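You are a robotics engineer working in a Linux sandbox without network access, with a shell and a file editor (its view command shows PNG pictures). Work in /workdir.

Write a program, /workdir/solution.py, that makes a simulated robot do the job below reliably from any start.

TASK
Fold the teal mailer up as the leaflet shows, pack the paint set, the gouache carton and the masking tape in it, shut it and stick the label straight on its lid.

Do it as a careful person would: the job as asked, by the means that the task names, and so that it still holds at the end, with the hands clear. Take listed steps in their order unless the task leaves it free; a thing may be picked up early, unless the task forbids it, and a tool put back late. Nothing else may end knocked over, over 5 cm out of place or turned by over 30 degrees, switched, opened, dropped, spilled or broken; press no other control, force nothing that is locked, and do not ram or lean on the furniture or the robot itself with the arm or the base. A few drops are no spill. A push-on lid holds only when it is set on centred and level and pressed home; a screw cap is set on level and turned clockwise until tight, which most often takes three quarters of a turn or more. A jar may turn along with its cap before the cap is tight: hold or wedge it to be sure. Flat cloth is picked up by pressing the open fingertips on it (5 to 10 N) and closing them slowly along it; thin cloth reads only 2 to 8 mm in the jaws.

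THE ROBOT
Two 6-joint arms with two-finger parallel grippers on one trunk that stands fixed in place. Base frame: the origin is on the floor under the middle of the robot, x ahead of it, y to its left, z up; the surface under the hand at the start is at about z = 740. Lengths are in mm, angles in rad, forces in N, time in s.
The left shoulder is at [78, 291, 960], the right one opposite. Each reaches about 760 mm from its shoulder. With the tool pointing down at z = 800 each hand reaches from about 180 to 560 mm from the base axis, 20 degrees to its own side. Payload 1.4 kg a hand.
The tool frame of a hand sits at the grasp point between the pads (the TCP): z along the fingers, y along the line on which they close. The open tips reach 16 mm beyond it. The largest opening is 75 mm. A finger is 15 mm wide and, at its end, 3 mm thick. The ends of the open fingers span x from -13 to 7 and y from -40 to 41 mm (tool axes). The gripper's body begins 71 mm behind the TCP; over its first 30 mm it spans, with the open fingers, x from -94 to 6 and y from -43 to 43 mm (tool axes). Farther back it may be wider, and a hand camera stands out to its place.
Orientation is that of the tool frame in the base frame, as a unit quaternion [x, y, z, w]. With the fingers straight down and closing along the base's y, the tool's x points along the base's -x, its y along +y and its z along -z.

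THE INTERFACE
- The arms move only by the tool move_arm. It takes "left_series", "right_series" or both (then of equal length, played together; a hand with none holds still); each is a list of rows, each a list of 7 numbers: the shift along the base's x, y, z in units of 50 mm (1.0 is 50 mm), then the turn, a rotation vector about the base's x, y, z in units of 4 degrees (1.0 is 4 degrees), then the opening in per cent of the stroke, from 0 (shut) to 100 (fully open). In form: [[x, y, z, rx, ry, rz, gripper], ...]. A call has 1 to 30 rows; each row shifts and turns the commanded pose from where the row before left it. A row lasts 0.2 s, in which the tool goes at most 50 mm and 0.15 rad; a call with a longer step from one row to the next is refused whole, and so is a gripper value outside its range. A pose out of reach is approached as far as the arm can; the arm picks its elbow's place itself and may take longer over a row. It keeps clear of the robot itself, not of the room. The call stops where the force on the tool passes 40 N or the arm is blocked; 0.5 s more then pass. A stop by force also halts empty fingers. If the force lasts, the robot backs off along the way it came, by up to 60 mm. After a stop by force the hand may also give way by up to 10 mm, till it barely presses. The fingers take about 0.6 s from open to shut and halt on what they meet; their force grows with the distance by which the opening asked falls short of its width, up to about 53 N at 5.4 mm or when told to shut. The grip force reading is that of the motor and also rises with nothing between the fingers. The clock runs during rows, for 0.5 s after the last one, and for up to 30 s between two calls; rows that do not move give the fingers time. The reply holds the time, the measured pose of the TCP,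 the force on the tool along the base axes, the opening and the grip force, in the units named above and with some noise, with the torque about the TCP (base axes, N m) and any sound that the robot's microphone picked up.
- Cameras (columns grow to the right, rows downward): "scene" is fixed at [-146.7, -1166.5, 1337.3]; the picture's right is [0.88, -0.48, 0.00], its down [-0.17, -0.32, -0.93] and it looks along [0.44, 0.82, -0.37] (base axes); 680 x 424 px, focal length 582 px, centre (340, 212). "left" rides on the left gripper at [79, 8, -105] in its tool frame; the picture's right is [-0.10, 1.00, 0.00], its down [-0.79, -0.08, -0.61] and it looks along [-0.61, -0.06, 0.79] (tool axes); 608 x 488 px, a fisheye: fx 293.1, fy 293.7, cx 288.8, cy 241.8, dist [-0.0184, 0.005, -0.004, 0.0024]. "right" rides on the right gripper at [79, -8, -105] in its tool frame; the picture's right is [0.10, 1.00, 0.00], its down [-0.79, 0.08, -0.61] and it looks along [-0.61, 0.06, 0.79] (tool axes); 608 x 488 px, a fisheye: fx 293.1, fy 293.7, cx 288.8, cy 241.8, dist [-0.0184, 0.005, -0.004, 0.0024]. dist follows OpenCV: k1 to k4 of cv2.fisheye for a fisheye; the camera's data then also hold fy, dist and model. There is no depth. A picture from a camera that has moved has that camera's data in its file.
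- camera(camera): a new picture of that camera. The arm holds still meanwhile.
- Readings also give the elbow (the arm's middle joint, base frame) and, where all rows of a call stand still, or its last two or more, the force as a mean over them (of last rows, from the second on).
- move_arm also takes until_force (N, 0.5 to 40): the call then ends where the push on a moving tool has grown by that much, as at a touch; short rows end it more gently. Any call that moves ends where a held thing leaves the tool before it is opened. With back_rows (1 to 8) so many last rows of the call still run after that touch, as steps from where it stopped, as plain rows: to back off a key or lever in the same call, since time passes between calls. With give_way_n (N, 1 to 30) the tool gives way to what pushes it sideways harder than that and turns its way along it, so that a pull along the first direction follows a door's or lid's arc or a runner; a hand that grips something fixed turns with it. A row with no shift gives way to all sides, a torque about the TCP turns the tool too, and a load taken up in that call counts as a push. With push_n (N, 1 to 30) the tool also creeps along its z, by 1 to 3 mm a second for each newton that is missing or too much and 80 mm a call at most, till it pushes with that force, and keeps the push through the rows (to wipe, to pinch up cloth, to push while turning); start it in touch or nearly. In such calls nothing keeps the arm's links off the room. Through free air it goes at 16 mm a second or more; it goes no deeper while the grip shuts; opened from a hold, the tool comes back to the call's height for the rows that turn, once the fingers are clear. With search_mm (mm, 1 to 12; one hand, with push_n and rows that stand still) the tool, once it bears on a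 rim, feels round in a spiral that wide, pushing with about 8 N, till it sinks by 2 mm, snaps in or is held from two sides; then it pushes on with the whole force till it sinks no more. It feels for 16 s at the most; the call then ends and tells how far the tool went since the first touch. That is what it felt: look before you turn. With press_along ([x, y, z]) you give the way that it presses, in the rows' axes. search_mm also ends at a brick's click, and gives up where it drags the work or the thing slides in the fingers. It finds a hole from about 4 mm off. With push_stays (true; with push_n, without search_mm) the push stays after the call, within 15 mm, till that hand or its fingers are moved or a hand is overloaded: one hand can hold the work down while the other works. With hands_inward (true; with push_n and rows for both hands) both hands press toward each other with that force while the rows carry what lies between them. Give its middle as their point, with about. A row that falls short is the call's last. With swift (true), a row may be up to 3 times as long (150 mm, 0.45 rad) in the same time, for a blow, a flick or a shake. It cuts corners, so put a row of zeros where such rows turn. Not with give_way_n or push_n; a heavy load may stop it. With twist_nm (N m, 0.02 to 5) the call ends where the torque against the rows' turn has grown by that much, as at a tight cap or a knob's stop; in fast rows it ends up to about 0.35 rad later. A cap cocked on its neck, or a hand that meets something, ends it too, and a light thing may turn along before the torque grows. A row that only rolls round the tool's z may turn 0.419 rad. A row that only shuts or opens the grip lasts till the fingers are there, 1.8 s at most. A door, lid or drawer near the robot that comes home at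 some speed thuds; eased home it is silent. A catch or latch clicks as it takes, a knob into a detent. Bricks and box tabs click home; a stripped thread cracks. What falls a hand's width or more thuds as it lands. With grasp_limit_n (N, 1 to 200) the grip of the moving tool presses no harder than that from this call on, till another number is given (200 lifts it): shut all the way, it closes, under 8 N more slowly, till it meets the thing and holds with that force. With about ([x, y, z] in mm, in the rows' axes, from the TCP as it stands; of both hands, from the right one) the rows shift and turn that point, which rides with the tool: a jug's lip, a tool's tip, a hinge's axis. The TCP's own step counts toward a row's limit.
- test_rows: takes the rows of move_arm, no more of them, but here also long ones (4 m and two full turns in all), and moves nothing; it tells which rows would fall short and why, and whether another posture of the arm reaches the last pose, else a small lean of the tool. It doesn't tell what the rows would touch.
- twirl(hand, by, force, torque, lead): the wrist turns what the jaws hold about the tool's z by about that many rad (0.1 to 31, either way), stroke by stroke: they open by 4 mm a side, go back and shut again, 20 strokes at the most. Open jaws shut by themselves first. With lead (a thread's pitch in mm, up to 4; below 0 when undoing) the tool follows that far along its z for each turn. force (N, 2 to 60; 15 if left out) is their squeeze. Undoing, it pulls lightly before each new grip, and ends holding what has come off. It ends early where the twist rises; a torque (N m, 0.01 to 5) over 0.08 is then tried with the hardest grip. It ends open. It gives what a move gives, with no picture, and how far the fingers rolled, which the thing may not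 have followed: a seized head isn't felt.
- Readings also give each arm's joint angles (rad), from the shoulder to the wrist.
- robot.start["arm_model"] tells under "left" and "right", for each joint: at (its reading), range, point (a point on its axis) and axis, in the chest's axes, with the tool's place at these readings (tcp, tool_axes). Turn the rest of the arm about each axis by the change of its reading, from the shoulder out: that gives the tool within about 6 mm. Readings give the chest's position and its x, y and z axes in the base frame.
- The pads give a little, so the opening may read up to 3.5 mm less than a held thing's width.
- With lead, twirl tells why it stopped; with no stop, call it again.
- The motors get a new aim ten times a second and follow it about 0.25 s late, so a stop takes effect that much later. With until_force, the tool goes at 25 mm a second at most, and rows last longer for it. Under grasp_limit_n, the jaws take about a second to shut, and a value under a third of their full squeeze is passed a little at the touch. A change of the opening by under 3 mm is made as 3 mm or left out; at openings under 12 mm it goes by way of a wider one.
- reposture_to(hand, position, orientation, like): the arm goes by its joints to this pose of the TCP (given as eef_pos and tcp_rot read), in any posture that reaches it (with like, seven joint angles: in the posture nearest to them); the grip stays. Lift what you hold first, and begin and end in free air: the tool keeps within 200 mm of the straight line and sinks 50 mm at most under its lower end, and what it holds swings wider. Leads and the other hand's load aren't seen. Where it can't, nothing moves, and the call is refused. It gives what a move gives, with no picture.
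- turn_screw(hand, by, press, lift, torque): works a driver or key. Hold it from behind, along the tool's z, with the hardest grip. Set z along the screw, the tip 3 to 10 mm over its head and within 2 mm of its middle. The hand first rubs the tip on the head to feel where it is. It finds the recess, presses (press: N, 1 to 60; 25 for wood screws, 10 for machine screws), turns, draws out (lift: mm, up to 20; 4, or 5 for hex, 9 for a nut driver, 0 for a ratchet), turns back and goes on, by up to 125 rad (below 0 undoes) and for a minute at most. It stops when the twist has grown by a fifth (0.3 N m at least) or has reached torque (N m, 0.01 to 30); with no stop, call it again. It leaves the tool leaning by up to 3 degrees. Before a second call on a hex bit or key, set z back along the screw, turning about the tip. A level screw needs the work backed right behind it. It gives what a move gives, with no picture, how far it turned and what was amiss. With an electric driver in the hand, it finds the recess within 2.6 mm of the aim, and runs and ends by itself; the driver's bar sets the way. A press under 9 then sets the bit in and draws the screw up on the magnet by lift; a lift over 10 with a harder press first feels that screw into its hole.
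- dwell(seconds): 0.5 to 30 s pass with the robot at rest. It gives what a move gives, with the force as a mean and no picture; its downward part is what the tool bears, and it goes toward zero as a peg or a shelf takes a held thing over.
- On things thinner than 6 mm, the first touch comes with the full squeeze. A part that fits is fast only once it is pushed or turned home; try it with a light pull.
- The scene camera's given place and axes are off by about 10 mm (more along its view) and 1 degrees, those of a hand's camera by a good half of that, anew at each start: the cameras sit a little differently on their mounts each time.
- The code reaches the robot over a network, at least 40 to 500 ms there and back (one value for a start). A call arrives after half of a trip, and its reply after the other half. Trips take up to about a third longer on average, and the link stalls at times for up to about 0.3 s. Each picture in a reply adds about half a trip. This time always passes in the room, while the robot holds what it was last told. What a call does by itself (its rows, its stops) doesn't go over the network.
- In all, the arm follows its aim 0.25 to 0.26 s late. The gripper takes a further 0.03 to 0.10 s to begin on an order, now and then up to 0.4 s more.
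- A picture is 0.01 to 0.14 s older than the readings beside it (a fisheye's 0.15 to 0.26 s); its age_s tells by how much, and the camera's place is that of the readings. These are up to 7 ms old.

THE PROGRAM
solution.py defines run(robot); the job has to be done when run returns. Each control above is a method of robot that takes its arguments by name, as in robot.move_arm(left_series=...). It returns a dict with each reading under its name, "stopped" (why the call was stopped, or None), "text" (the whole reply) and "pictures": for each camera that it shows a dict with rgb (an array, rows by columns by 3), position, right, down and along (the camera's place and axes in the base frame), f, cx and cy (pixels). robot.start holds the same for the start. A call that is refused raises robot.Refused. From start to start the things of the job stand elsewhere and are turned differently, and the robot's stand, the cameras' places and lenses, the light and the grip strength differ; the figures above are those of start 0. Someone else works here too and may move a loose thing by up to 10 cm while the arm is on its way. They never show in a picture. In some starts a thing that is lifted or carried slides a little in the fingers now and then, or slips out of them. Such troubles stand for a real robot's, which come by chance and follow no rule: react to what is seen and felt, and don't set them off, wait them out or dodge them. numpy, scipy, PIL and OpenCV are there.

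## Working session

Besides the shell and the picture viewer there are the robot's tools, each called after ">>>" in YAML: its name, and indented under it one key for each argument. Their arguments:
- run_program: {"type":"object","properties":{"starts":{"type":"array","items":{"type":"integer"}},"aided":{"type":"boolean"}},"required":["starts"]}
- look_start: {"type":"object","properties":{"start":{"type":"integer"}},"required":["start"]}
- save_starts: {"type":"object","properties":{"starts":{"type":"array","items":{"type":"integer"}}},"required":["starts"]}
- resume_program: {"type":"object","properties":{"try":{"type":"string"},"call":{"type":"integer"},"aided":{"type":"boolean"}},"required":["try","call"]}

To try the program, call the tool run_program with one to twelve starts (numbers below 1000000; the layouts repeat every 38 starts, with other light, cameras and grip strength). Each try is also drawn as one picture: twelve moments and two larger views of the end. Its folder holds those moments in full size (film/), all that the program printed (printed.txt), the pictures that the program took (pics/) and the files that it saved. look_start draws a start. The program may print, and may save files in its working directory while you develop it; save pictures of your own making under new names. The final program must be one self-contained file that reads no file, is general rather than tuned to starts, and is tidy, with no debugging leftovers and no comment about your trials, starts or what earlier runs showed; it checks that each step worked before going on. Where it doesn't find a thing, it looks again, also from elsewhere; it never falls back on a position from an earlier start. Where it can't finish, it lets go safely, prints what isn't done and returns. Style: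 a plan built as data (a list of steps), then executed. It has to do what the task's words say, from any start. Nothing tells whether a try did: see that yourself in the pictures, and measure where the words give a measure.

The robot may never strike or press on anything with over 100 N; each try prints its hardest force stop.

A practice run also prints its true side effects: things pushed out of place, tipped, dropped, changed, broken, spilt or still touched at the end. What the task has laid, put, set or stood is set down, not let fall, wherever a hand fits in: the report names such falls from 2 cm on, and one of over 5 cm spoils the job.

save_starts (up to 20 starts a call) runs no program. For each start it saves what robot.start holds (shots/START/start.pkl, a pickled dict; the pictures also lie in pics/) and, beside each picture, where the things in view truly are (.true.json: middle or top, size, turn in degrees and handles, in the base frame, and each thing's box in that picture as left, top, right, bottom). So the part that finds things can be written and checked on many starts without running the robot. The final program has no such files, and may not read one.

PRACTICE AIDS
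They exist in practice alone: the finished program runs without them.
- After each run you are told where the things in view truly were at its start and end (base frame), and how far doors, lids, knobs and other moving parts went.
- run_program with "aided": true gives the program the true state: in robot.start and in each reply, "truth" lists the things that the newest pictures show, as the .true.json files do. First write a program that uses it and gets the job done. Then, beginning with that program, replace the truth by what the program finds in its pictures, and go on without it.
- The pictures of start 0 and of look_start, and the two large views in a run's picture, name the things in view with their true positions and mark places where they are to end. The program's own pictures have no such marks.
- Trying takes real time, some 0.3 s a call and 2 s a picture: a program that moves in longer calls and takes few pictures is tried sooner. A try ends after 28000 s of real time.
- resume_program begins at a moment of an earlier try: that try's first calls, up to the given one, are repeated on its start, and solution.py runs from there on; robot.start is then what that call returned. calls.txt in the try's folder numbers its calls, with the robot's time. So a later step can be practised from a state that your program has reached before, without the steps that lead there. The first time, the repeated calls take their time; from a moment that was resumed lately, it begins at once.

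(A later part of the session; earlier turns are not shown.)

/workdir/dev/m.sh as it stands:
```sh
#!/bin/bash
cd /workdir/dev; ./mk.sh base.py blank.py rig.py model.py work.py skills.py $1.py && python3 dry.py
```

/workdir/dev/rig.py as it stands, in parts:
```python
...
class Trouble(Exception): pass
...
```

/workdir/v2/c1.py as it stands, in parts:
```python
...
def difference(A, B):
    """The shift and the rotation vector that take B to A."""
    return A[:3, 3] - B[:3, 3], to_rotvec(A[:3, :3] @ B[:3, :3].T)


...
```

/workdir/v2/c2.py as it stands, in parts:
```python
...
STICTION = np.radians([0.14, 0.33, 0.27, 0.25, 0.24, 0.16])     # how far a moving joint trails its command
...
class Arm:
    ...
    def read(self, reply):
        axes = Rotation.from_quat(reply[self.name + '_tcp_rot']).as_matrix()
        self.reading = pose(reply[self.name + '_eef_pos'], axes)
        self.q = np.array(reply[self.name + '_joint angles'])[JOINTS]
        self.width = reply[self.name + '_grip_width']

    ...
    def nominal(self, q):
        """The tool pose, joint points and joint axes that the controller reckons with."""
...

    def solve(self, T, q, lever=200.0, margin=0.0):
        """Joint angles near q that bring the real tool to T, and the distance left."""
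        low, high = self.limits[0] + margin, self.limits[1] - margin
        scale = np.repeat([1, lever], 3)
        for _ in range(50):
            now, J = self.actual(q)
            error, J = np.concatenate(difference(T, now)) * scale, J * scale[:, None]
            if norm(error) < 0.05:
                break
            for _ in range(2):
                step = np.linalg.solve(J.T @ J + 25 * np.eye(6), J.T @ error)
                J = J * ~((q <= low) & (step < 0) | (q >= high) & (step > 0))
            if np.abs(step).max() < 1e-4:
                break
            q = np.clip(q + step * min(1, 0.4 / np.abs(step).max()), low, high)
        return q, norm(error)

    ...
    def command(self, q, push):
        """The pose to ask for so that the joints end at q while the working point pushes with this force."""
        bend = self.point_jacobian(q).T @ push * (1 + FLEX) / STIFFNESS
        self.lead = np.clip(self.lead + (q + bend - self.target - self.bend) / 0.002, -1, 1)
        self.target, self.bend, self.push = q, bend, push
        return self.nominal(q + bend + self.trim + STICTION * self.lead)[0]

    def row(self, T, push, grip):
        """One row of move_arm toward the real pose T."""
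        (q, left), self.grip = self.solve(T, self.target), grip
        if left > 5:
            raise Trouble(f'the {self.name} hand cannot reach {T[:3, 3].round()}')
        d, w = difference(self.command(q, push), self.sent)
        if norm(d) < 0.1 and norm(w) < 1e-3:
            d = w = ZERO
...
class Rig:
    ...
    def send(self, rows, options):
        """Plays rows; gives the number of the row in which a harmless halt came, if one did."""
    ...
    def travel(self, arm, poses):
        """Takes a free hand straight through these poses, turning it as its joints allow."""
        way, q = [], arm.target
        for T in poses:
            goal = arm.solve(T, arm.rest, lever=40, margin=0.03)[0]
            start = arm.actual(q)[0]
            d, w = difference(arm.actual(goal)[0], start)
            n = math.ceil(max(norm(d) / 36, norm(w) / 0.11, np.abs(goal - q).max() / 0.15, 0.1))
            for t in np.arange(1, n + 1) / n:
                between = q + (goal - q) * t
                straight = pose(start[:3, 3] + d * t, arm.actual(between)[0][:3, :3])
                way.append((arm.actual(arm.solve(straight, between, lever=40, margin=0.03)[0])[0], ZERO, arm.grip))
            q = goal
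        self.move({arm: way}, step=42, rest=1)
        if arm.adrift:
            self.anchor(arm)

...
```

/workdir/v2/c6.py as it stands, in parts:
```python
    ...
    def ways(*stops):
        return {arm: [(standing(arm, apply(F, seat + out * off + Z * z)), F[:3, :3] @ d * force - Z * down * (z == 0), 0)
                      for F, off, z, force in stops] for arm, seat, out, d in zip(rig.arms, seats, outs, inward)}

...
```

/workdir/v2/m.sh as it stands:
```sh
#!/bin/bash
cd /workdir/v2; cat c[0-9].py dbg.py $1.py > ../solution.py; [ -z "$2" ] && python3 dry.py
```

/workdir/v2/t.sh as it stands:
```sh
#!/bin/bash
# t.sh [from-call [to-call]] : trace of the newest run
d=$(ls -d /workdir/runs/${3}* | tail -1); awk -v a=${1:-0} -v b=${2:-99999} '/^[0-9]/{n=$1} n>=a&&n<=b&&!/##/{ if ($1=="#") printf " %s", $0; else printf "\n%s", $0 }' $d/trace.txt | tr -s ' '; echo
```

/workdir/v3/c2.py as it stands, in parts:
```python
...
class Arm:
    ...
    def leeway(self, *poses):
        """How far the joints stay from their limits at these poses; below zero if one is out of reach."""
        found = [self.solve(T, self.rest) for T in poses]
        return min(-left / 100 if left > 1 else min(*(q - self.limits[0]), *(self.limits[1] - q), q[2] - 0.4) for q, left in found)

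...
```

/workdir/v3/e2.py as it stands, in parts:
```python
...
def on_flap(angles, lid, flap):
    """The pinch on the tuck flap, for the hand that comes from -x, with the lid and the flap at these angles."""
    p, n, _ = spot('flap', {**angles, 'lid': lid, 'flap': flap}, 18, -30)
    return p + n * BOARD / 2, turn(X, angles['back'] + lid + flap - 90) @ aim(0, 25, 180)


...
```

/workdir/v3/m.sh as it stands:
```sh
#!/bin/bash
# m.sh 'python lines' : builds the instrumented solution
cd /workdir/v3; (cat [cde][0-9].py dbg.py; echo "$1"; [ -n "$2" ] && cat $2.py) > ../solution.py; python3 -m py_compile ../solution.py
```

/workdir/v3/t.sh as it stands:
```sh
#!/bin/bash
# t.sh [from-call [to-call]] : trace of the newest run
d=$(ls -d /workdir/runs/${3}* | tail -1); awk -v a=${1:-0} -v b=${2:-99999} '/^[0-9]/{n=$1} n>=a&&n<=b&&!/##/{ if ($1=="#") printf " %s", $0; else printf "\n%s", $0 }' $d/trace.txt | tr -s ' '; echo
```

```bash
cd /workdir/v2 && ls; grep -n "^def \|^[A-Z_]* *=" y1.py; grep -h "CK" ../runs/09[1-9]*/printed.txt ../runs/10[0-4]*/printed.txt | cut -c1-220 | tail -20
```

```text
c1.py
c2.py
c3.py
c4.py
c5.py
c6.py
dbg.py
dry.py
drypatch.py
f.sh
lib.py
m.sh
off.py
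p.py
t.sh
x1.py
x10.py
x11.py
x12.py
x13.py
x14.py
x15.py
x16.py
x17.py
x18.py
x19.py
x2.py
x20.py
x21.py
x22.py
x23.py
x24.py
x25.py
x26.py
x27.py
x28.py
x29.py
x3.py
x30.py
x31.py
x32.py
x33.py
x34.py
x35.py
x4.py
x5.py
x6.py
x7.py
x8.py
x9.py
y1.py
1:def front(j,peak=163):
11:def back(j):
14:def back2(j):
29:PIN=np.array([-35,-56.5,32.]); PR=aim(0,25,180)
30:def slide(j,hand,end):
37:def ear(j,near,side,wall,top=172):
47:def drag(j,hand,side):
53:def stand(j,near):
57:def chain(a,b,c,r,y=-10,name='inner'):
59:def fork(x,z,w,tilt,f=(0,0,0),y=-5,fw=28):
61:def scoop(a,b,c,tilt,force,d=20,y=-5):
64:def under(j,side):
72:def roll(j,side):
77:def reach(h,p,R,push=ZERO,tol=2,most=4,n=3,**k):
84:def pinch(j,side,over=110):
86:def unpinch(j,side):
88:def under(j,side):
96:def roll(j,side):
103:WALL=np.array([90,-5,28.]); WR=lean(0,25)
104:def clamp(j,side):
106:def shove(j,hand,end):
111:def let_go(h,w=36,d=70): h.move(h.goal(),step=8); h.move(h.goal(),grip=w,rest=3); h.withdraw(d)
112:def topgrip(j,side):
117:def stroke(hand,stops,force,most):
124:def wing(j,side,top=172):
132:def flap(j,h):
139:def flap(j,h,top=150):
146:def rest_on_wall(j,side,y=-25):
149:def lidfork(o,f,pitch,r=28,d=None,w=None):
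156:def close(j):
167:def clamp(j,side,p=(90,-25,38),R=lean(4,38)):
169:def clamp(j,side,p=(90,-33,40),R=lean(6,31)):
173:def margin(arm,T):
175:def pick(j,name,limit,tilts=(12,20,28)):
183:def put(j,name,R,z,x,y):
187:def nudge(j,x,y0,y1):
190:def lower(j):
196:def tuck(j):
205:def lower(j):
215:def pick(j,name,limit):
221:def lidat(a,off=0,r=None,push=0):
224:SR=turn(X,35)@aim(0,30,180)
225:def shut(j):
236:def flapat(a,f,r,x=10):
238:def together(j,steps,tol=2):
249:def lid2(a,r=70):
251:def shut2(j):
258:def shut3(j):
269:def LR(az,pitch,roll):
271:def lab(): t=SPY.things['label']; note('label',t['centre'],t['yaw'],t.get('tilt'),t['size'],t['foot_top_z'])
272:def lab(): t=SPY.things['label']; f=SPY.things['label feeder']; note('label',t['centre'],t['yaw'],t.get('tilt'),t['foot_top_z'],'feeder',f['centre'],f['tilt'],SPY.last.get('right_force'))
273:def LR2(az,bend,roll): return turn(X,-bend)@LR(az,0,roll)
274:def tabgrip(bend,az=28,x=12,d=9,z=75,roll=-1):
276:def peel(j,bend):
284:def lab(F=None):
287:def peel(j,bend,az=35,x=15,roll=-1,tws=(9,13,17,21)):
297:def lay(j,bend,az,x,d,roll=-1):
CK behind 382 t844 Il=86 Tl=93 Ol=90 FEl=90 BEl=90 FEr=90 Wl=98 fr=90 ba=89 Or=90 li=-37 BEr=90 Tr=83 Wr=88 Ir=96 fl=88 @=(396,31,741,-88,0)
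CK lowered 392 t860 Il=86 Tl=93 Ol=90 FEl=90 BEl=90 FEr=90 Wl=98 fr=90 ba=91 Or=90 li=19 BEr=90 Tr=83 Wr=88 Ir=96 fl=88 @=(351,45,741,-91,0)
CK low 393 t863 Il=86 Tl=93 Ol=90 FEl=90 BEl=90 FEr=90 Wl=98 fr=90 ba=91 Or=90 li=4 BEr=90 Tr=83 Wr=88 Ir=96 fl=88 @=(347,43,741,-93,0)
CK stop 385 t856 Il=86 Tl=93 Ol=90 FEl=90 BEl=90 FEr=90 Wl=98 fr=90 ba=89 Or=90 li=-37 BEr=90 Tr=83 Wr=88 Ir=96 fl=88 @=(396,32,741,-88,0)
CK lowered 394 t868 Il=86 Tl=93 Ol=90 FEl=90 BEl=90 FEr=90 Wl=98 fr=90 ba=91 Or=90 li=47 BEr=90 Tr=83 Wr=88 Ir=96 fl=88 @=(395,32,741,-88,0)
CK pushed 396 t873 Il=86 Tl=93 Ol=90 FEl=90 BEl=90 FEr=90 Wl=98 fr=90 ba=91 Or=90 li=47 BEr=90 Tr=83 Wr=88 Ir=96 fl=99 @=(395,32,741,-88,0)
CK in 399 t877 Il=86 Tl=93 Ol=90 FEl=90 BEl=90 FEr=90 Wl=98 fr=90 ba=91 Or=90 li=53 BEr=90 Tr=83 Wr=88 Ir=96 fl=100 @=(395,32,741,-88,0)
CK down 403 t887 Il=86 Tl=93 Ol=90 FEl=90 BEl=90 FEr=90 Wl=98 fr=91 ba=91 Or=90 li=84 BEr=90 Tr=83 Wr=89 Ir=96 fl=66 @=(394,31,741,-88,0)
CK shut 406 t893 Il=86 Tl=93 Ol=90 FEl=90 BEl=90 FEr=90 Wl=98 fr=91 ba=91 Or=90 li=51 BEr=90 Tr=83 Wr=89 Ir=96 fl=72 @=(392,31,741,-89,0)
CK in 427 t920 Il=86 Tl=93 Ol=90 FEl=90 BEl=90 FEr=90 Wl=98 fr=91 ba=91 Or=90 li=79 BEr=90 Tr=83 Wr=89 Ir=96 fl=99 @=(401,31,741,-90,0)
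CK down 431 t930 Il=86 Tl=93 Ol=90 FEl=90 BEl=90 FEr=90 Wl=99 fr=89 ba=91 Or=90 li=88 BEr=90 Tr=83 Wr=89 Ir=96 fl=92 @=(400,31,741,-91,0)
CK shut 434 t936 Il=86 Tl=93 Ol=90 FEl=90 BEl=90 FEr=90 Wl=98 fr=89 ba=91 Or=90 li=75 BEr=90 Tr=83 Wr=89 Ir=96 fl=101 @=(400,31,741,-91,0)
CK down 444 t958 Il=86 Tl=93 Ol=90 FEl=90 BEl=90 FEr=90 Wl=106 fr=89 ba=91 Or=90 li=89 BEr=90 Tr=83 Wr=89 Ir=96 fl=91 @=(400,31,741,-91,0)
CK shut 449 t969 Il=86 Tl=93 Ol=90 FEl=90 BEl=90 FEr=90 Wl=98 fr=89 ba=91 Or=90 li=77 BEr=90 Tr=83 Wr=89 Ir=96 fl=99 @=(400,31,741,-91,0)
CK packed 379 t835 Il=86 Tl=93 Ol=90 FEl=90 BEl=90 FEr=90 Wl=98 fr=89 ba=89 Or=90 li=-36 BEr=90 Tr=83 Wr=92 Ir=96 fl=88 @=(397,31,741,-88,0)
CK stop 384 t851 Il=86 Tl=93 Ol=90 FEl=90 BEl=90 FEr=90 Wl=98 fr=89 ba=89 Or=90 li=-36 BEr=90 Tr=83 Wr=92 Ir=96 fl=88 @=(398,31,741,-88,0)
CK lowered 391 t864 Il=86 Tl=93 Ol=90 FEl=90 BEl=90 FEr=90 Wl=98 fr=90 ba=91 Or=90 li=57 BEr=90 Tr=83 Wr=92 Ir=96 fl=88 @=(397,30,741,-89,0)
CK in 409 t885 Il=86 Tl=93 Ol=90 FEl=90 BEl=90 FEr=90 Wl=98 fr=90 ba=91 Or=90 li=79 BEr=90 Tr=83 Wr=92 Ir=96 fl=115 @=(397,30,741,-89,0)
CK down 414 t897 Il=86 Tl=93 Ol=90 FEl=90 BEl=90 FEr=90 Wl=98 fr=89 ba=91 Or=90 li=91 BEr=90 Tr=83 Wr=92 Ir=96 fl=89 @=(391,29,741,-90,0)
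CK shut 416 t903 Il=86 Tl=93 Ol=90 FEl=90 BEl=90 FEr=90 Wl=98 fr=89 ba=91 Or=90 li=90 BEr=90 Tr=83 Wr=92 Ir=96 fl=89 @=(391,29,741,-90,0)
```

```bash
cd /workdir/v2 && sed -n 103,145p y1.py; sed -n 167,171p y1.py; grep -h "CK" ../runs/08[5-9]*/printed.txt ../runs/09[0-3]*/printed.txt | sed 's/[A-Z][A-Za-z]*[lr]=[0-9]* //g' | cut -c1-220 | tail -22; ./t.sh 0 999 091 | cut -c1-120 | head -50
```

```text
WALL=np.array([90,-5,28.]); WR=lean(0,25)
def clamp(j,side):
    h,_=j.hands(side); h.go(WALL,WR,back=50,grip=40); h.move((WALL,WR),grip=0,rest=4); h.push(-12*Z)
def shove(j,hand,end):
    m=j.mailer; p,R=hand.goal(); start=m.frame; stops=[]
    for t in np.linspace(0,1,5):
        m.frame=blend(start,end,t); stops+=hand.way((p,R,-Z))[hand.arm]
    j.rig.move({hand.arm:stops},step=12,rest=2); hand.push(-12*Z)
def let_go(h,w=36,d=70): h.move(h.goal(),step=8); h.move(h.goal(),grip=w,rest=3); h.withdraw(d)
def topgrip(j,side):
    A=j.mailer.angles; _,h=j.hands(-side); p,n,up=spot('flap',A,18,-30); R=aim(0,25,180)
    h.go(p+n*1.5,R,260,back=50,grip=60); h.move((p+n*1.5,R),grip=0,rest=5)
    A['lid']=80-A['back']; A['flap']=10; q=spot('flap',A,18,-30)[0]-1.5*Y
    h.move((q,R),step=8,rest=1); h.push(-12*spot('lid',A,50,0)[2])
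def stroke(hand,stops,force,most):
    forces=np.array([force,0.])
    for k,(p,n,u,R) in enumerate(stops+stops[-1:]*3):
        hand.move((p,R,forces@[n,u]),step=8); lag=np.array([n,u])@(p-hand.tip()); ways=np.array([n,u])@hand.axes().T; note(forces,lag)
        if k>=len(stops)-1 and (lag[0]<1.5 or forces[0]==most): break
        forces+=np.clip(.8*np.linalg.solve(ways@hand.arm.give()@ways.T,lag),-2,3)
        forces[0]=np.clip(forces[0],0,most); forces[1]=np.clip(forces[1],-.4*forces[0],.4*forces[0])
def wing(j,side,top=172):
    near,far=j.hands(side); A=j.mailer.angles; near.work_with(TIP)
    def at(b):
        p,n,up=spot(('wing',1),{**A,('wing',1):b},35,111.7+66)
        return p-n*np.interp(b,[0,60,130,170],[10,4,4,0]),n,up,lean(np.interp(b,[30,160],[40,28]),np.interp(b,[20,140],[15,42]))
    p,n,_,R=at(0); near.go(p-n*12+[40,0,0],R,150,back=0,grip=0); near.move((p-n*12,R))
    stroke(near,[at(b) for b in (10,35,60,85,110,130,150,top)],2,6)
    near.move(*[at(b)[::3] for b in (top,150,120,85)],(at(85)[0]+[50,-10,20],at(85)[3]),step=12,rest=1); A['wing',side]=90
def flap(j,h):
    A=j.mailer.angles
    def at(a,f,push=0):
        p,n,up=spot('flap',{'back':A['back'],'lid':a-A['back'],'flap':f},18,-30); return p+1.5*n,turn(X,a+f-90)@aim(0,25,180),n*0
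    h.move(h.goal(),step=8)
    for s in ((70,45),(50,85),(32,118),(20,140),(15,150)): h.move(at(*s),step=12); note(s)
    h.move(at(32,118),at(52,82),step=12,rest=1); let_go(h,40,70); A.update(lid=-38,flap=80)
def flap(j,h,top=150):
    A=j.mailer.angles
    def at(a,f):
        p,n,up=spot('flap',{'back':A['back'],'lid':a-A['back'],'flap':f},18,-30); return p+1.5*n,turn(X,a+f-90)@aim(0,25,180)
    h.move(h.goal(),step=8)
    for s in ((70,45),(50,85),(35,115),(25,135),(20,top)): h.move(at(*s),step=12); note(s)
    h.move(at(35,115),at(55,80),step=12,rest=1); ck('folded'); let_go(h,40,70); A.update(lid=-20,flap=78)
def clamp(j,side,p=(90,-25,38),R=lean(4,38)):
    h,_=j.hands(side); p=np.array(p,float); h.go(p,R,back=45,grip=36); h.move((p,R),grip=0,rest=4); h.push(-12*Z)
def clamp(j,side,p=(90,-33,40),R=lean(6,31)):
    h,_=j.hands(side); p=np.array(p,float); h.go(p,R,back=45,grip=36); h.move((p,R),grip=0,rest=4); h.push(-8*Z)
class Thing:
CK up 198 t442 fr=92 ba=88 li=-16 fl=-1 @=(410,26,741,-92,0)
CK shut 207 t456 fr=91 ba=88 li=-16 fl=-1 @=(409,26,743,-92,1)
CK low 216 t469 fr=91 ba=88 li=-16 fl=-1 @=(409,25,741,-91,0)
CK off 219 t473 fr=91 ba=88 li=-16 fl=-1 @=(409,25,741,-91,0)
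CK off 215 t472 fr=91 ba=88 li=-16 fl=-1 @=(409,25,741,-92,0)
CK pressed 222 t483 fr=91 ba=88 li=-16 fl=-1 @=(409,25,741,-92,0)
CK off 229 t494 fr=91 ba=88 li=-16 fl=-1 @=(412,36,741,-95,0)
CK moved 232 t504 fr=91 ba=88 li=-15 fl=-1 @=(406,83,743,-90,1)
CK under 237 t514 fr=91 ba=88 li=-15 fl=-1 @=(408,87,743,-90,1)
CK up 242 t521 fr=91 ba=88 li=-15 fl=-1 @=(408,87,743,-90,1)
CK shut 251 t538 fr=91 ba=88 li=-15 fl=-1 @=(410,89,741,-90,0)
CK latched 256 t546 fr=91 ba=88 li=-15 fl=-1 @=(410,89,742,-90,0)
CK tray 260 t554 fr=91 ba=89 li=-15 fl=-1 @=(410,89,741,-90,0)
CK t1 265 t567 fr=91 ba=91 li=-5 fl=3 @=(418,88,741,-89,0)
CK w1 268 t578 fr=91 ba=91 li=-7 fl=6 @=(420,97,741,-88,0)
CK t1 269 t572 fr=91 ba=91 li=-4 fl=2 @=(425,89,741,-90,0)
CK w1 280 t588 fr=91 ba=91 li=-3 fl=1 @=(425,89,741,-90,0)
CK c 295 t621 fr=91 ba=91 li=-4 fl=1 @=(377,22,741,-90,0)
CK t2 300 t635 fr=91 ba=91 li=-3 fl=2 @=(389,25,742,-90,0)
CK w2 314 t654 fr=91 ba=91 li=-6 fl=5 @=(390,26,742,-90,0)
CK cl 318 t664 fr=90 ba=88 li=22 fl=-2 @=(393,26,757,-91,16)
CK flap 328 t678 fr=90 ba=89 li=-15 fl=67 @=(403,32,752,-90,11)

243 R 85,-4,70 e-3,1,3 f-2,-0,-1 w45 | Tr=46
244 R 76,-5,57 e-5,0,3 f-2,-0,-2 w53 | Tr=69 @=(408,87,742,-90,0)
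245 R 75,-5,49 e1,0,0 f-3,-0,-3 w48 | Tl=85 Tr=88 Ir=11 @=(408,88,742,-90,0)
246 R 75,-5,41 e2,0,1 f-3,-0,-4 w42 | Tr=100 Ir=18 @=(408,88,741,-90,0)
247 R 79,-3,34 e0,0,0 w37 | Tl=86 Tr=99 Ir=34 @=(411,87,743,-90,1) HALT5
248 L -85,2,32 e5,7,4 f0,0,-14 w9 !Tl,Il,Ol R 76,-3,32 e1,2,1 f-3,-0,-4 w37 !Or | Ir=35 @=(410,88,741,-90,0)
249 R 79,-4,23 e0,1,2 f-3,-0,-4 w32 !Or,Tr | Ir=50
250 R 80,-4,15 e-3,1,2 f-2,-0,-3 w30 !Or,Tr,FEr | Ir=58
251 R 91,-3,16 e1,2,3 f0,0,-2 w9 !Or,Ir,Tr | Tr=72 Ir=108 @=(410,89,741,-90,0)
252 R 85,-4,16 e-3,1,3 w36 | Tr=79 Ir=100 @=(410,89,742,-90,0)
253 R 86,-41,73 e-2,-3,-2 w36 | Tr=80 Ir=99
254 R 86,-6,71 e-4,-1,-1 w0 | heard: click, click
255 R 85,-9,65 e-5,-4,3 f0,0,-8 w0 | Tr=83 Ir=96 @=(410,89,741,-90,0)
256 R 88,-19,74 e-2,-4,-4 w0 | @=(410,89,742,-90,0)
257 R 199,-23,128 e-1,-3,-2 w0 | ba=89
258 L -88,-0,30 e2,5,2 w9 !Tl,Ol,Il | 
259 L -88,-1,29 e2,4,1 w40 | Il=94 Tl=85 @=(410,89,741,-90,0)
260 L -90,-42,88 e-0,-8,-4 w40 | 
261 L -54,84,218 e-3,-9,-7 w60 | 
262 L -31,86,176 e-1,-7,-3 w60 | 
263 L -31,84,175 e-1,-9,-4 w2 !fl | li=-11 fl=11 @=(419,88,742,-90,0)
264 L -30,69,178 e-0,-7,-4 w2 !fl | ba=90 li=-6 fl=5 @=(420,88,742,-90,1)
265 L -32,66,178 e-2,-10,-4 f-0,-1,-8 w2 !fl | ba=91 li=-5 fl=3 @=(418,88,741,-89,0)
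266 R 144,91,114 e-3,-3,-3 w0 | 
267 R 77,64,117 e26,7,-6 f-1,4,-1 w0 !Wr,li | Wr=118 fl=6 @=(420,97,743,-88,1) # Il=94 Tl=85 Ol=90 FEl=90 BEl=90 FEr=90 
268 R 138,24,143 e-4,-4,-4 w0 | li=-7 Wr=63 @=(420,97,741,-88,0)
```

```bash
cd /workdir/v3 && sed -i "s/turn(X, angles\['back'\] + lid + flap - 90) @ aim/turn(X, max(angles['back'] + lid + flap - 90, 0)) @ aim/" e2.py && ./m.sh '' && (python3 dry.py 33 > /tmp/o33 & python3 dry.py 10 > /tmp/o10; wait); cat /tmp/o33 /tmp/o10; awk '/STEP12/{f=1} f' /tmp/dry/33/trace.txt | grep 'GAP\|JOI\|BODY\|HIT\|TROU\|ACT'  | cut -c1-170
```

```text
0@0 1@0 2@13x3 3@49x3 4@79 5@110 6@145 7@158 8@177 9@196 10@230 11@261 12@273 fold the left wing: the right hand cannot reach [474. -52. 989.]
fold the left wing: the right hand cannot reach [474. -52. 989.]
fold the left wing: the right hand cannot reach [474. -52. 989.]
13@297x3 FAILED fold the left wing
END 388 t740  
0@0 1@0 2@13x2 3@37x2 4@58 raise the back wall: the left hand cannot reach [398. 314. 815.]
the left hand is not free: the left hand cannot reach [397. 315. 816.]
5@89 est for arm, way in dense.items()}, options)
    ~~~~~~~~~^^^^^^^^^^^^^^^^^^^^^^^^^^^^^^^^^^^^^^^^^^^^^^^^^^^^^^^^^^^^^^^^^^^^^
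  File "/workdir/solution.py", line 318, in play
    halt = self.send({arm.name + '_series': [arm.row(*stop) for stop in way[:30]]
                      for arm, way in ways.items()}, options)
  File "/workdir/solution.py", line 1910, in send
    gs=min(apart(*[v for a,q in zip(g.arms,Q) for v in (a.actual(q[i][0])[0],q[i][2])]) for i in range(n)); gc=min(gap(*(guard(a,q[i][1]) for a,q in zip(g.arms,Q))) for i in range(n))
  File "/workdir/solution.py", line 1910, in <genexpr>
    gs=min(apart(*[v for a,q in zip(g.arms,Q) for v in (a.actual(q[i][0])[0],q[i][2])]) for i in range(n)); gc=min(gap(*(guard(a,q[i][1]) for a,q in zip(g.arms,Q))) for i in range(n))
                                                                 ~^^^
IndexError: list index out of range

END 121 t227  
   # ACT 12 fold_wing 1
277 L -30,87,180 e0,0,0 w3 !fl |  lHIT fl:3@0
278 L -30,75,182 e0,0,0 w3 !fl |  lHIT fl:1@1
279 L -30,75,182 e0,-0,0 f0,-2,-12 w3 !fl |  lHIT fl:1@0
293 L -30,75,182 e0,0,0 w3 !fl |  lHIT fl:1@0
   # ACT 13 fold_wing -1
301 R 30,67,184 e0,0,0 w3 !fl |  rHIT fl:1@0
302 R 30,75,182 e0,0,0 w3 !fl |  rHIT fl:1@1
303 R 30,75,182 e-0,-0,-0 f0,-2,-12 w3 !fl |  rHIT fl:1@0
317 R 30,75,182 e0,0,0 w3 !fl |  rHIT fl:1@0
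323 R 49,75,223 e0,0,0 w40 |  rJOINT3
324 R 49,75,223 e0,0,0 w65 |  rJOINT3
325 R 49,75,223 e0,0,0 w65 |  rJOINT3
   # ACT 13 fold_wing -1
331 R 30,75,182 e0,0,0 w3 !fl |  rHIT fl:1@0
332 R 30,75,182 e0,0,0 w3 !fl |  rHIT fl:1@0
333 R 30,75,182 e0,0,0 f0,-2,-12 w3 !fl |  rHIT fl:1@0
347 R 30,75,182 e0,0,0 w3 !fl |  rHIT fl:1@0
353 R 49,75,223 e0,0,0 w40 |  rJOINT3
354 R 49,75,223 e0,0,0 w65 |  rJOINT3
355 R 49,75,223 e0,0,0 w65 |  rJOINT3
   # ACT 13 fold_wing -1
361 R 30,75,182 e0,0,0 w3 !fl |  rHIT fl:1@0
362 R 30,75,182 e0,0,0 w3 !fl |  rHIT fl:1@0
363 R 30,75,182 e0,0,0 f0,-2,-12 w3 !fl |  rHIT fl:1@0
377 R 30,75,182 e0,0,0 w3 !fl |  rHIT fl:1@0
383 R 49,75,223 e0,0,0 w40 |  rJOINT3
384 R 49,75,223 e0,0,0 w65 |  rJOINT3
385 R 49,75,223 e0,0,0 w65 |  rJOINT3
```

```bash
cd /workdir/v3 && python3 - <<'E'
import re
s=open('c2.py').read()
s=s.replace('''    def solve(self, T, q, lever=200.0, margin=0.0):
        """Joint angles near q that bring the real tool to T, and the distance left."""
        low, high = self.limits[0] + margin, self.limits[1] - margin
        scale = np.repeat([1, lever], 3)''','''    def solve(self, T, q):
        """Joint angles near q that bring the real tool to T, and the distance left; the turn yields before the place."""
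        low, high = self.limits[0] + 0.03, self.limits[1] - 0.03
        scale = np.repeat([1, 40], 3)''')
s=s.replace("if norm(error) < 0.05:","if norm(error) < 0.02:")
s=s.replace("-left / 100 if left > 1 else","-left / 30 if left > 0.3 else")
s=s.replace('''        return self.nominal(q + bend + self.trim + STICTION * self.lead)[0]

    def row(self, T, push, grip):
        """One row of move_arm toward the real pose T."""
        (q, left), self.grip = self.solve(T, self.target), grip
        if left > 5:
            raise Trouble(f'the {self.name} hand cannot reach {T[:3, 3].round()}')
        d, w = difference(self.command(q, push), self.sent)
''','''        return self.nominal(np.clip(q + bend + self.trim + STICTION * self.lead, self.limits[0] + 0.01, self.limits[1] - 0.01))[0]

    def postures(self, way):
        """A way's stops with joint angles in place of the poses."""
        q, found = self.target, []
        for T, push, grip in way:
            q, left = self.solve(T, q)
            if left > 15:
                raise Trouble(f'the {self.name} hand cannot reach {T[:3, 3].round()}')
            found.append((q, push, grip))
        return found

    def row(self, q, push, grip):
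        """One row of move_arm toward these joint angles."""
        (d, w), self.grip = difference(self.command(q, push), self.sent), grip
''')
s=s.replace('''            halt = self.send({arm.name + '_series': [arm.row(*stop) for stop in way[:30]]
                              for arm, way in ways.items()}, options)''','''            postures = {arm: arm.postures(way[:30]) for arm, way in ways.items()}
            halt = self.send({arm.name + '_series': [arm.row(*stop) for stop in way] for arm, way in postures.items()}, options)''')
s=s.replace(", lever=40, margin=0.03","")
open('c2.py','w').write(s)
E
./m.sh '' && (python3 dry.py 33 > /tmp/o33 & python3 dry.py 10 > /tmp/o10; wait); cat /tmp/o33 /tmp/o10; awk '/STEP14/{f=1} f' /tmp/dry/33/trace.txt | grep 'GAP\|JOI\|BODY\|HIT\|TROU\|ACT'  | cut -c1-170; echo; grep 'GAP\|JOI\|BODY\|TROU\|ACT' /tmp/dry/10/trace.txt | cut -c1-170
```

```text
0@0 1@0 2@13x3 3@49x3 4@79 5@110 6@145 7@158 8@177 9@196 10@230 11@261 12@273 13@297 14@321 15@343 16@364 17@380 18@396 19@423 END 467 t935  
0@0 1@0 2@13x2 3@37x2 4@58 5@89 6@124 7@137 8@156 9@175 10@209 11@240 12@252 13@276 14@300 15@322 16@343 17@359 18@375 19@402 END 446 t892  
   # ACT 14 fold_flap
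329 R 30,67,184 e0,0,0 w3 !fl |  rHIT fl:1@0
330 R 30,75,182 e0,0,0 w3 !fl |  rHIT fl:1@1
331 R 30,141,97 e0,0,0 w3 !li,Wr |  rHIT fl:0@0 li:0@9 Wr:0@11
332 R 30,141,97 e0,0,0 w3 !li,Wr |  rHIT li:0@0 Wr:0@0
333 R 30,141,97 e0,0,0 w3 !li,Wr |  rHIT li:0@0 Wr:0@0
334 R 30,113,152 e0,0,0 w3 !fl,li |  rHIT li:0@0 fl:0@0 Wr:0@0
335 R 30,113,152 e0,0,0 w3 !fl,li |  rHIT fl:0@0 li:2@0
336 R 30,113,152 e0,0,0 w40 !li,fl |  rHIT li:0@0 fl:0@0
337 R 60,64,193 e0,0,0 w40 |  rHIT li:0@0 fl:0@0
338 R 180,-51,201 e0,0,0 w0 |  rHIT fl:8@0
   # ACT 15 pack gouache carton
356 L -0,6,10 e0,0,0 w34 !Wr |  lHIT Wr:2@0
357 L 0,6,88 e0,0,0 w34 |  lHIT Wr:3@0
   # ACT 16 pack paint set
376 L -29,-11,10 e0,0,0 w60 !fr |  lHIT fr:0@0
   # ACT 17 pack masking tape
392 L 41,-12,10 e0,0,0 w56 !fr |  lHIT fr:1@0
   # ACT 18 shut_lid
404 R 20,10,120 e0,0,0 f-0,-1,-1 w0 |  rHIT fl:0@2
   # ACT 19 _stick

   # ACT 0 _cal
   # ACT 1 look_round
   # ACT 2 set_aside
   # ACT 2 set_aside
   # ACT 3 carry_blank
   # ACT 3 carry_blank
   # ACT 4 raise_front
   # ACT 5 raise_back
   # ACT 6 turn_to_face
   # ACT 7 fold_ears 1
   # ACT 8 fold_ears -1
   # ACT 9 roll_wall 1
   # ACT 10 roll_wall -1
   # ACT 11 move_tray
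   # ACT 12 fold_wing 1
   # ACT 13 fold_wing -1
   # ACT 14 fold_flap
   # ACT 15 pack gouache carton
   # ACT 16 pack paint set
   # ACT 17 pack masking tape
   # ACT 18 shut_lid
   # ACT 19 _stick
412 L -62,10,75 e0,0,0 w0 |  GAP-1/23
413 L -62,10,72 e0,0,0 w0 |  GAP-2/24
414 L -62,10,60 e0,0,0 f0,0,-5 w0 |  GAP-1/6
416 R -26,-20,75 e0,0,0 w0 |  GAP-2/6
417 L -62,10,74 e0,0,0 w0 |  GAP1/20
418 L 22,15,72 e0,0,0 w0 |  GAP7/18
419 L 22,15,60 e0,0,0 f0,0,-5 w0 |  GAP21/1
420 R -26,-20,79 e0,0,0 w10 |  GAP13/-3
421 R -42,-58,104 e0,0,0 w10 |  GAP14/-3
423 R 321,-159,205 e0,0,0 w10 |  GAP25/-5
```

```bash
cd /workdir/v3 && ./m.sh 'GIVE_UP=2'
```

```text
(no output)
```

>>> run_program:
  starts: [11,13,33,0,25,16,6,10]
  aided: true

```text
start 11: the program ran to its end; ended at 108 s after 42 calls; force stops 0; side effects: none; picture: runs/127_start11/film.png
truly, at the start (base frame, mm): teal mailer middle [424.0, 25.0, 741.0], turned -67.0 degrees; paint set middle [518.0, 330.0, 750.0], turned 20.0 degrees; teal mailer inside top [428.0, 27.0, 743.0], turned -67.0 degrees; gouache carton middle [405.0, 340.0, 751.0], turned 161.0 degrees; masking tape middle [441.0, 507.0, 749.0], turned 161.0 degrees; label middle [473.0, -305.0, 815.0], turned -85.0 degrees; teal mailer left inner wall middle [353.0, 193.0, 741.0], turned to 0.0 degrees (shut 90.0, open 0.0); sienna watercolour pan middle [393.0, -558.0, 752.0], turned -91.0 degrees; teal mailer left wall top middle [365.0, 165.0, 741.0], turned to 0.0 degrees (shut 90.0, open 0.0); teal mailer left outer wall middle [377.0, 136.0, 741.0], turned to -0.0 degrees (shut 90.0, open 0.0); lime watercolour pan middle [457.0, -557.0, 752.0], turned -84.0 degrees; rose watercolour pan middle [393.0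, -603.0, 752.0], turned -90.0 degrees; teal mailer left front ear middle [303.0, 98.0, 741.0], turned to -0.0 degrees (shut 90.0, open 0.0); label feeder middle [523.0, -301.0, 777.0], turned -85.0 degrees; teal mailer left back ear middle [455.0, 163.0, 741.0], turned to 0.0 degrees (shut 90.0, open 0.0); grey watercolour pan middle [457.0, -605.0, 752.0], turned -93.0 degrees
truly, at the end (base frame, mm): teal mailer middle [424.0, 25.0, 741.0], turned -67.0 degrees; paint set middle [518.0, 330.0, 750.0], turned 20.0 degrees; teal mailer inside top [428.0, 27.0, 743.0], turned -67.0 degrees; gouache carton middle [405.0, 340.0, 751.0], turned 161.0 degrees; masking tape middle [441.0, 507.0, 749.0], turned 161.0 degrees; label middle [473.0, -305.0, 815.0], turned -85.0 degrees; teal mailer back wall middle [502.0, 58.0, 741.0], turned to -0.0 degrees (shut 90.0, open 0.0); teal mailer left back ear middle [455.0, 163.0, 741.0], turned to 0.0 degrees (shut 90.0, open 0.0); teal mailer left outer wall middle [377.0, 136.0, 741.0], turned to -0.0 degrees (shut 90.0, open 0.0); teal mailer lid middle [577.0, 91.0, 741.0], turned to -0.0 degrees (shut 90.0, open 0.0); teal mailer front wall middle [347.0, -8.0, 741.0], turned to 0.0 degrees (shut 90.0, open 0.0); teal mailer right back ear middle [545.0, -48.0, 741.0], turned to 0.0 degrees (shut 90.0, open 0.0); teal mailer left wall top middle [365.0, 165.0, 741.0], turned to 0.0 degrees (shut 90.0, open 0.0); teal mailer left lid wing middle [538.0, 185.0, 741.0], turned to 0.0 degrees (shut 90.0, open 0.0); teal mailer right outer wall middle [472.0, -86.0, 741.0], turned to -0.0 degrees (shut 90.0, open 0.0); teal mailer left front ear middle [303.0, 98.0, 741.0], turned to -0.0 degrees (shut 90.0, open 0.0)
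truly, parts that move: teal mailer left inner wall turns from 90 (shut) to 0 (open) degrees: 0 at the start, 0 to 0 on the way, 0 at the end; teal mailer left wall top turns from 90 (shut) to 0 (open) degrees: 0 at the start, 0 to 0 on the way, 0 at the end; teal mailer left outer wall turns from 90 (shut) to 0 (open) degrees: -0 at the start, -0 to -0 on the way, -0 at the end; teal mailer left front ear turns from 90 (shut) to 0 (open) degrees: -0 at the start, -0 to -0 on the way, -0 at the end; teal mailer left back ear turns from 90 (shut) to 0 (open) degrees: 0 at the start, 0 to 0 on the way, 0 at the end; teal mailer right front ear turns from 90 (shut) to 0 (open) degrees: -0 at the start, -0 to -0 on the way, -0 at the end; teal mailer left lid wing turns from 90 (shut) to 0 (open) degrees: 0 at the start, 0 to 0 on the way, 0 at the end; teal mailer front wall turns from 90 (shut) to 0 (open) degrees: 0 at the start, 0 to 0 on the way, 0 at the end
0@0 y", line 2013, in experiment
    try: ok=carry_out(JOB,step._replace(act=act,done=done,tries=min(step.tries,GIVE_UP) if k>3 else step.tries))
            ~~~~~~~~~^^^^^^^^^^^^^^^^^^^^^^^^^^^^^^^^^^^^^^^^^^^^^^^^^^^^^^^^^^^^^^^^^^^^^^^^^^^^^^^^^^^^^^^^^^^
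  File "solution.py", line 1825, in carry_out
    if step.done(job, *step.args):
       ~~~~~~~~~^^^^^^^^^^^^^^^^^
  File "solution.py", line 2011, in done
    ck(f'{k}.{n[1]}'); n[1]+=1; return step.done(*a)
    ~~^^^^^^^^^^^^^^^
  File "solution.py", line 1967, in ck
    print(name,SPY.calls,stamp(SPY.last),file=open('cks.txt','a'))
                         ~~~~~^^^^^^^^^^
  File "solution.py", line 1968, in stamp
    def stamp(r): return '_'.join(f'{v:.2f}' for v in [*r['left_joint angles'],*r['right_joint angles'],r['time']])
                                                        ~^^^^^^^^^^^^^^^^^^^^^
KeyError: 'left_joint angles'

END 42 t108 @=(424,25,741,-67,0) paint=-244,206,87,z10,t0 gouac=-297,106,48,z11,t0 maski=-437,204,48,z9,t0 label=323,-84,-18,z75,t0

start 13: the program ran to its end; ended at 114 s after 42 calls; force stops 0; side effects: none; picture: runs/127_start13/film.png
truly, at the start (base frame, mm): teal mailer middle [388.0, -89.0, 741.0], turned -87.0 degrees; paint set middle [575.0, 148.0, 750.0], turned 70.0 degrees; teal mailer inside top [392.0, -88.0, 743.0], turned -87.0 degrees; gouache carton middle [302.0, 331.0, 751.0], turned -3.0 degrees; masking tape middle [435.0, 272.0, 749.0], turned -115.0 degrees; label middle [300.0, -432.0, 815.0], turned -77.0 degrees; teal mailer right outer wall middle [394.0, -209.0, 741.0], turned to -0.0 degrees (shut 90.0, open 0.0); teal mailer right front ear middle [311.0, -208.0, 741.0], turned to -0.0 degrees (shut 90.0, open 0.0); teal mailer right wall top middle [396.0, -240.0, 741.0], turned to 0.0 degrees (shut 90.0, open 0.0); teal mailer front wall middle [304.0, -93.0, 741.0], turned to 0.0 degrees (shut 90.0, open 0.0); teal mailer right inner wall middle [398.0, -271.0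, 741.0], turned to 0.0 degrees (shut 90.0, open 0.0); teal mailer right back ear middle [476.0, -199.0, 741.0], turned to 0.0 degrees (shut 90.0, open 0.0); teal mailer back wall middle [472.0, -84.0, 741.0], turned to -0.0 degrees (shut 90.0, open 0.0); teal mailer left front ear middle [299.0, 22.0, 741.0], turned to -0.0 degrees (shut 90.0, open 0.0); teal mailer left outer wall middle [381.0, 32.0, 741.0], turned to -0.0 degrees (shut 90.0, open 0.0); teal mailer right lid wing middle [561.0, -181.0, 741.0], turned to 0.0 degrees (shut 90.0, open 0.0)
truly, at the end (base frame, mm): teal mailer middle [388.0, -89.0, 741.0], turned -87.0 degrees; paint set middle [575.0, 148.0, 750.0], turned 70.0 degrees; teal mailer inside top [392.0, -88.0, 743.0], turned -87.0 degrees; gouache carton middle [302.0, 331.0, 751.0], turned -3.0 degrees; masking tape middle [435.0, 272.0, 749.0], turned -115.0 degrees; label middle [300.0, -432.0, 815.0], turned -77.0 degrees; teal mailer back wall middle [472.0, -84.0, 741.0], turned to -0.0 degrees (shut 90.0, open 0.0); teal mailer lid middle [554.0, -80.0, 741.0], turned to -0.0 degrees (shut 90.0, open 0.0); teal mailer left back ear middle [464.0, 30.0, 741.0], turned to 0.0 degrees (shut 90.0, open 0.0); teal mailer left outer wall middle [381.0, 32.0, 741.0], turned to -0.0 degrees (shut 90.0, open 0.0); teal mailer right back ear middle [476.0, -199.0, 741.0], turned to 0.0 degrees (shut 90.0, open 0.0); teal mailer left lid wing middle [550.0, 22.0, 741.0], turned to 0.0 degrees (shut 90.0, open 0.0); teal mailer right outer wall middle [394.0, -209.0, 741.0], turned to -0.0 degrees (shut 90.0, open 0.0); teal mailer front wall middle [304.0, -93.0, 741.0], turned to 0.0 degrees (shut 90.0, open 0.0); teal mailer right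 lid wing middle [561.0, -181.0, 741.0], turned to 0.0 degrees (shut 90.0, open 0.0); teal mailer left wall top middle [380.0, 63.0, 741.0], turned to 0.0 degrees (shut 90.0, open 0.0)
truly, parts that move: teal mailer right outer wall turns from 90 (shut) to 0 (open) degrees: -0 at the start, -0 to -0 on the way, -0 at the end; teal mailer right front ear turns from 90 (shut) to 0 (open) degrees: -0 at the start, -0 to -0 on the way, -0 at the end; teal mailer right wall top turns from 90 (shut) to 0 (open) degrees: 0 at the start, 0 to 0 on the way, 0 at the end; teal mailer front wall turns from 90 (shut) to 0 (open) degrees: 0 at the start, 0 to 0 on the way, 0 at the end; teal mailer right inner wall turns from 90 (shut) to 0 (open) degrees: 0 at the start, 0 to 0 on the way, 0 at the end; teal mailer right back ear turns from 90 (shut) to 0 (open) degrees: 0 at the start, 0 to 0 on the way, 0 at the end; teal mailer back wall turns from 90 (shut) to 0 (open) degrees: -0 at the start, -0 to -0 on the way, -0 at the end; teal mailer left front ear turns from 90 (shut) to 0 (open) degrees: -0 at the start, -0 to -0 on the way, -0 at the end
0@0 y", line 2013, in experiment
    try: ok=carry_out(JOB,step._replace(act=act,done=done,tries=min(step.tries,GIVE_UP) if k>3 else step.tries))
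            ~~~~~~~~~^^^^^^^^^^^^^^^^^^^^^^^^^^^^^^^^^^^^^^^^^^^^^^^^^^^^^^^^^^^^^^^^^^^^^^^^^^^^^^^^^^^^^^^^^^^
  File "solution.py", line 1825, in carry_out
    if step.done(job, *step.args):
       ~~~~~~~~~^^^^^^^^^^^^^^^^^
  File "solution.py", line 2011, in done
    ck(f'{k}.{n[1]}'); n[1]+=1; return step.done(*a)
    ~~^^^^^^^^^^^^^^^
  File "solution.py", line 1967, in ck
    print(name,SPY.calls,stamp(SPY.last),file=open('cks.txt','a'))
                         ~~~~~^^^^^^^^^^
  File "solution.py", line 1968, in stamp
    def stamp(r): return '_'.join(f'{v:.2f}' for v in [*r['left_joint angles'],*r['right_joint angles'],r['time']])
                                                        ~^^^^^^^^^^^^^^^^^^^^^
KeyError: 'left_joint angles'

END 42 t114 @=(388,-89,741,-87,0) paint=-227,199,-23,z10,t0 gouac=-424,-64,84,z11,t0 maski=-358,66,-28,z9,t0 label=338,-106,10,z75,t0

start 33: the program ran to its end; ended at 108 s after 42 calls; force stops 0; side effects: none; picture: runs/127_start33/film.png
truly, at the start (base frame, mm): teal mailer middle [394.0, -16.0, 741.0], turned 136.0 degrees; paint set middle [321.0, 427.0, 750.0], turned -54.0 degrees; teal mailer inside top [391.0, -19.0, 743.0], turned 136.0 degrees; gouache carton middle [379.0, 329.0, 751.0], turned -147.0 degrees; masking tape middle [209.0, 277.0, 749.0], turned 74.0 degrees; label middle [456.0, -259.0, 815.0], turned -112.0 degrees; teal mailer back wall middle [335.0, -76.0, 741.0], turned to -0.0 degrees (shut 90.0, open 0.0); teal mailer lid middle [278.0, -135.0, 741.0], turned to -0.0 degrees (shut 90.0, open 0.0); teal mailer right back ear middle [254.0, 5.0, 741.0], turned to 0.0 degrees (shut 90.0, open 0.0); teal mailer right lid wing middle [204.0, -65.0, 741.0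], turned to 0.0 degrees (shut 90.0, open 0.0); teal mailer left back ear middle [418.0, -155.0, 741.0], turned to 0.0 degrees (shut 90.0, open 0.0); teal mailer left lid wing middle [350.0, -207.0, 741.0], turned to 0.0 degrees (shut 90.0, open 0.0); teal mailer right outer wall middle [307.0, 68.0, 741.0], turned to -0.0 degrees (shut 90.0, open 0.0); teal mailer tuck flap middle [223.0, -192.0, 741.0], turned to -0.0 degrees (shut 90.0, open 0.0); teal mailer left outer wall middle [481.0, -100.0, 741.0], turned to -0.0 degrees (shut 90.0, open 0.0); teal mailer right wall top middle [285.0, 90.0, 741.0], turned to 0.0 degrees (shut 90.0, open 0.0)
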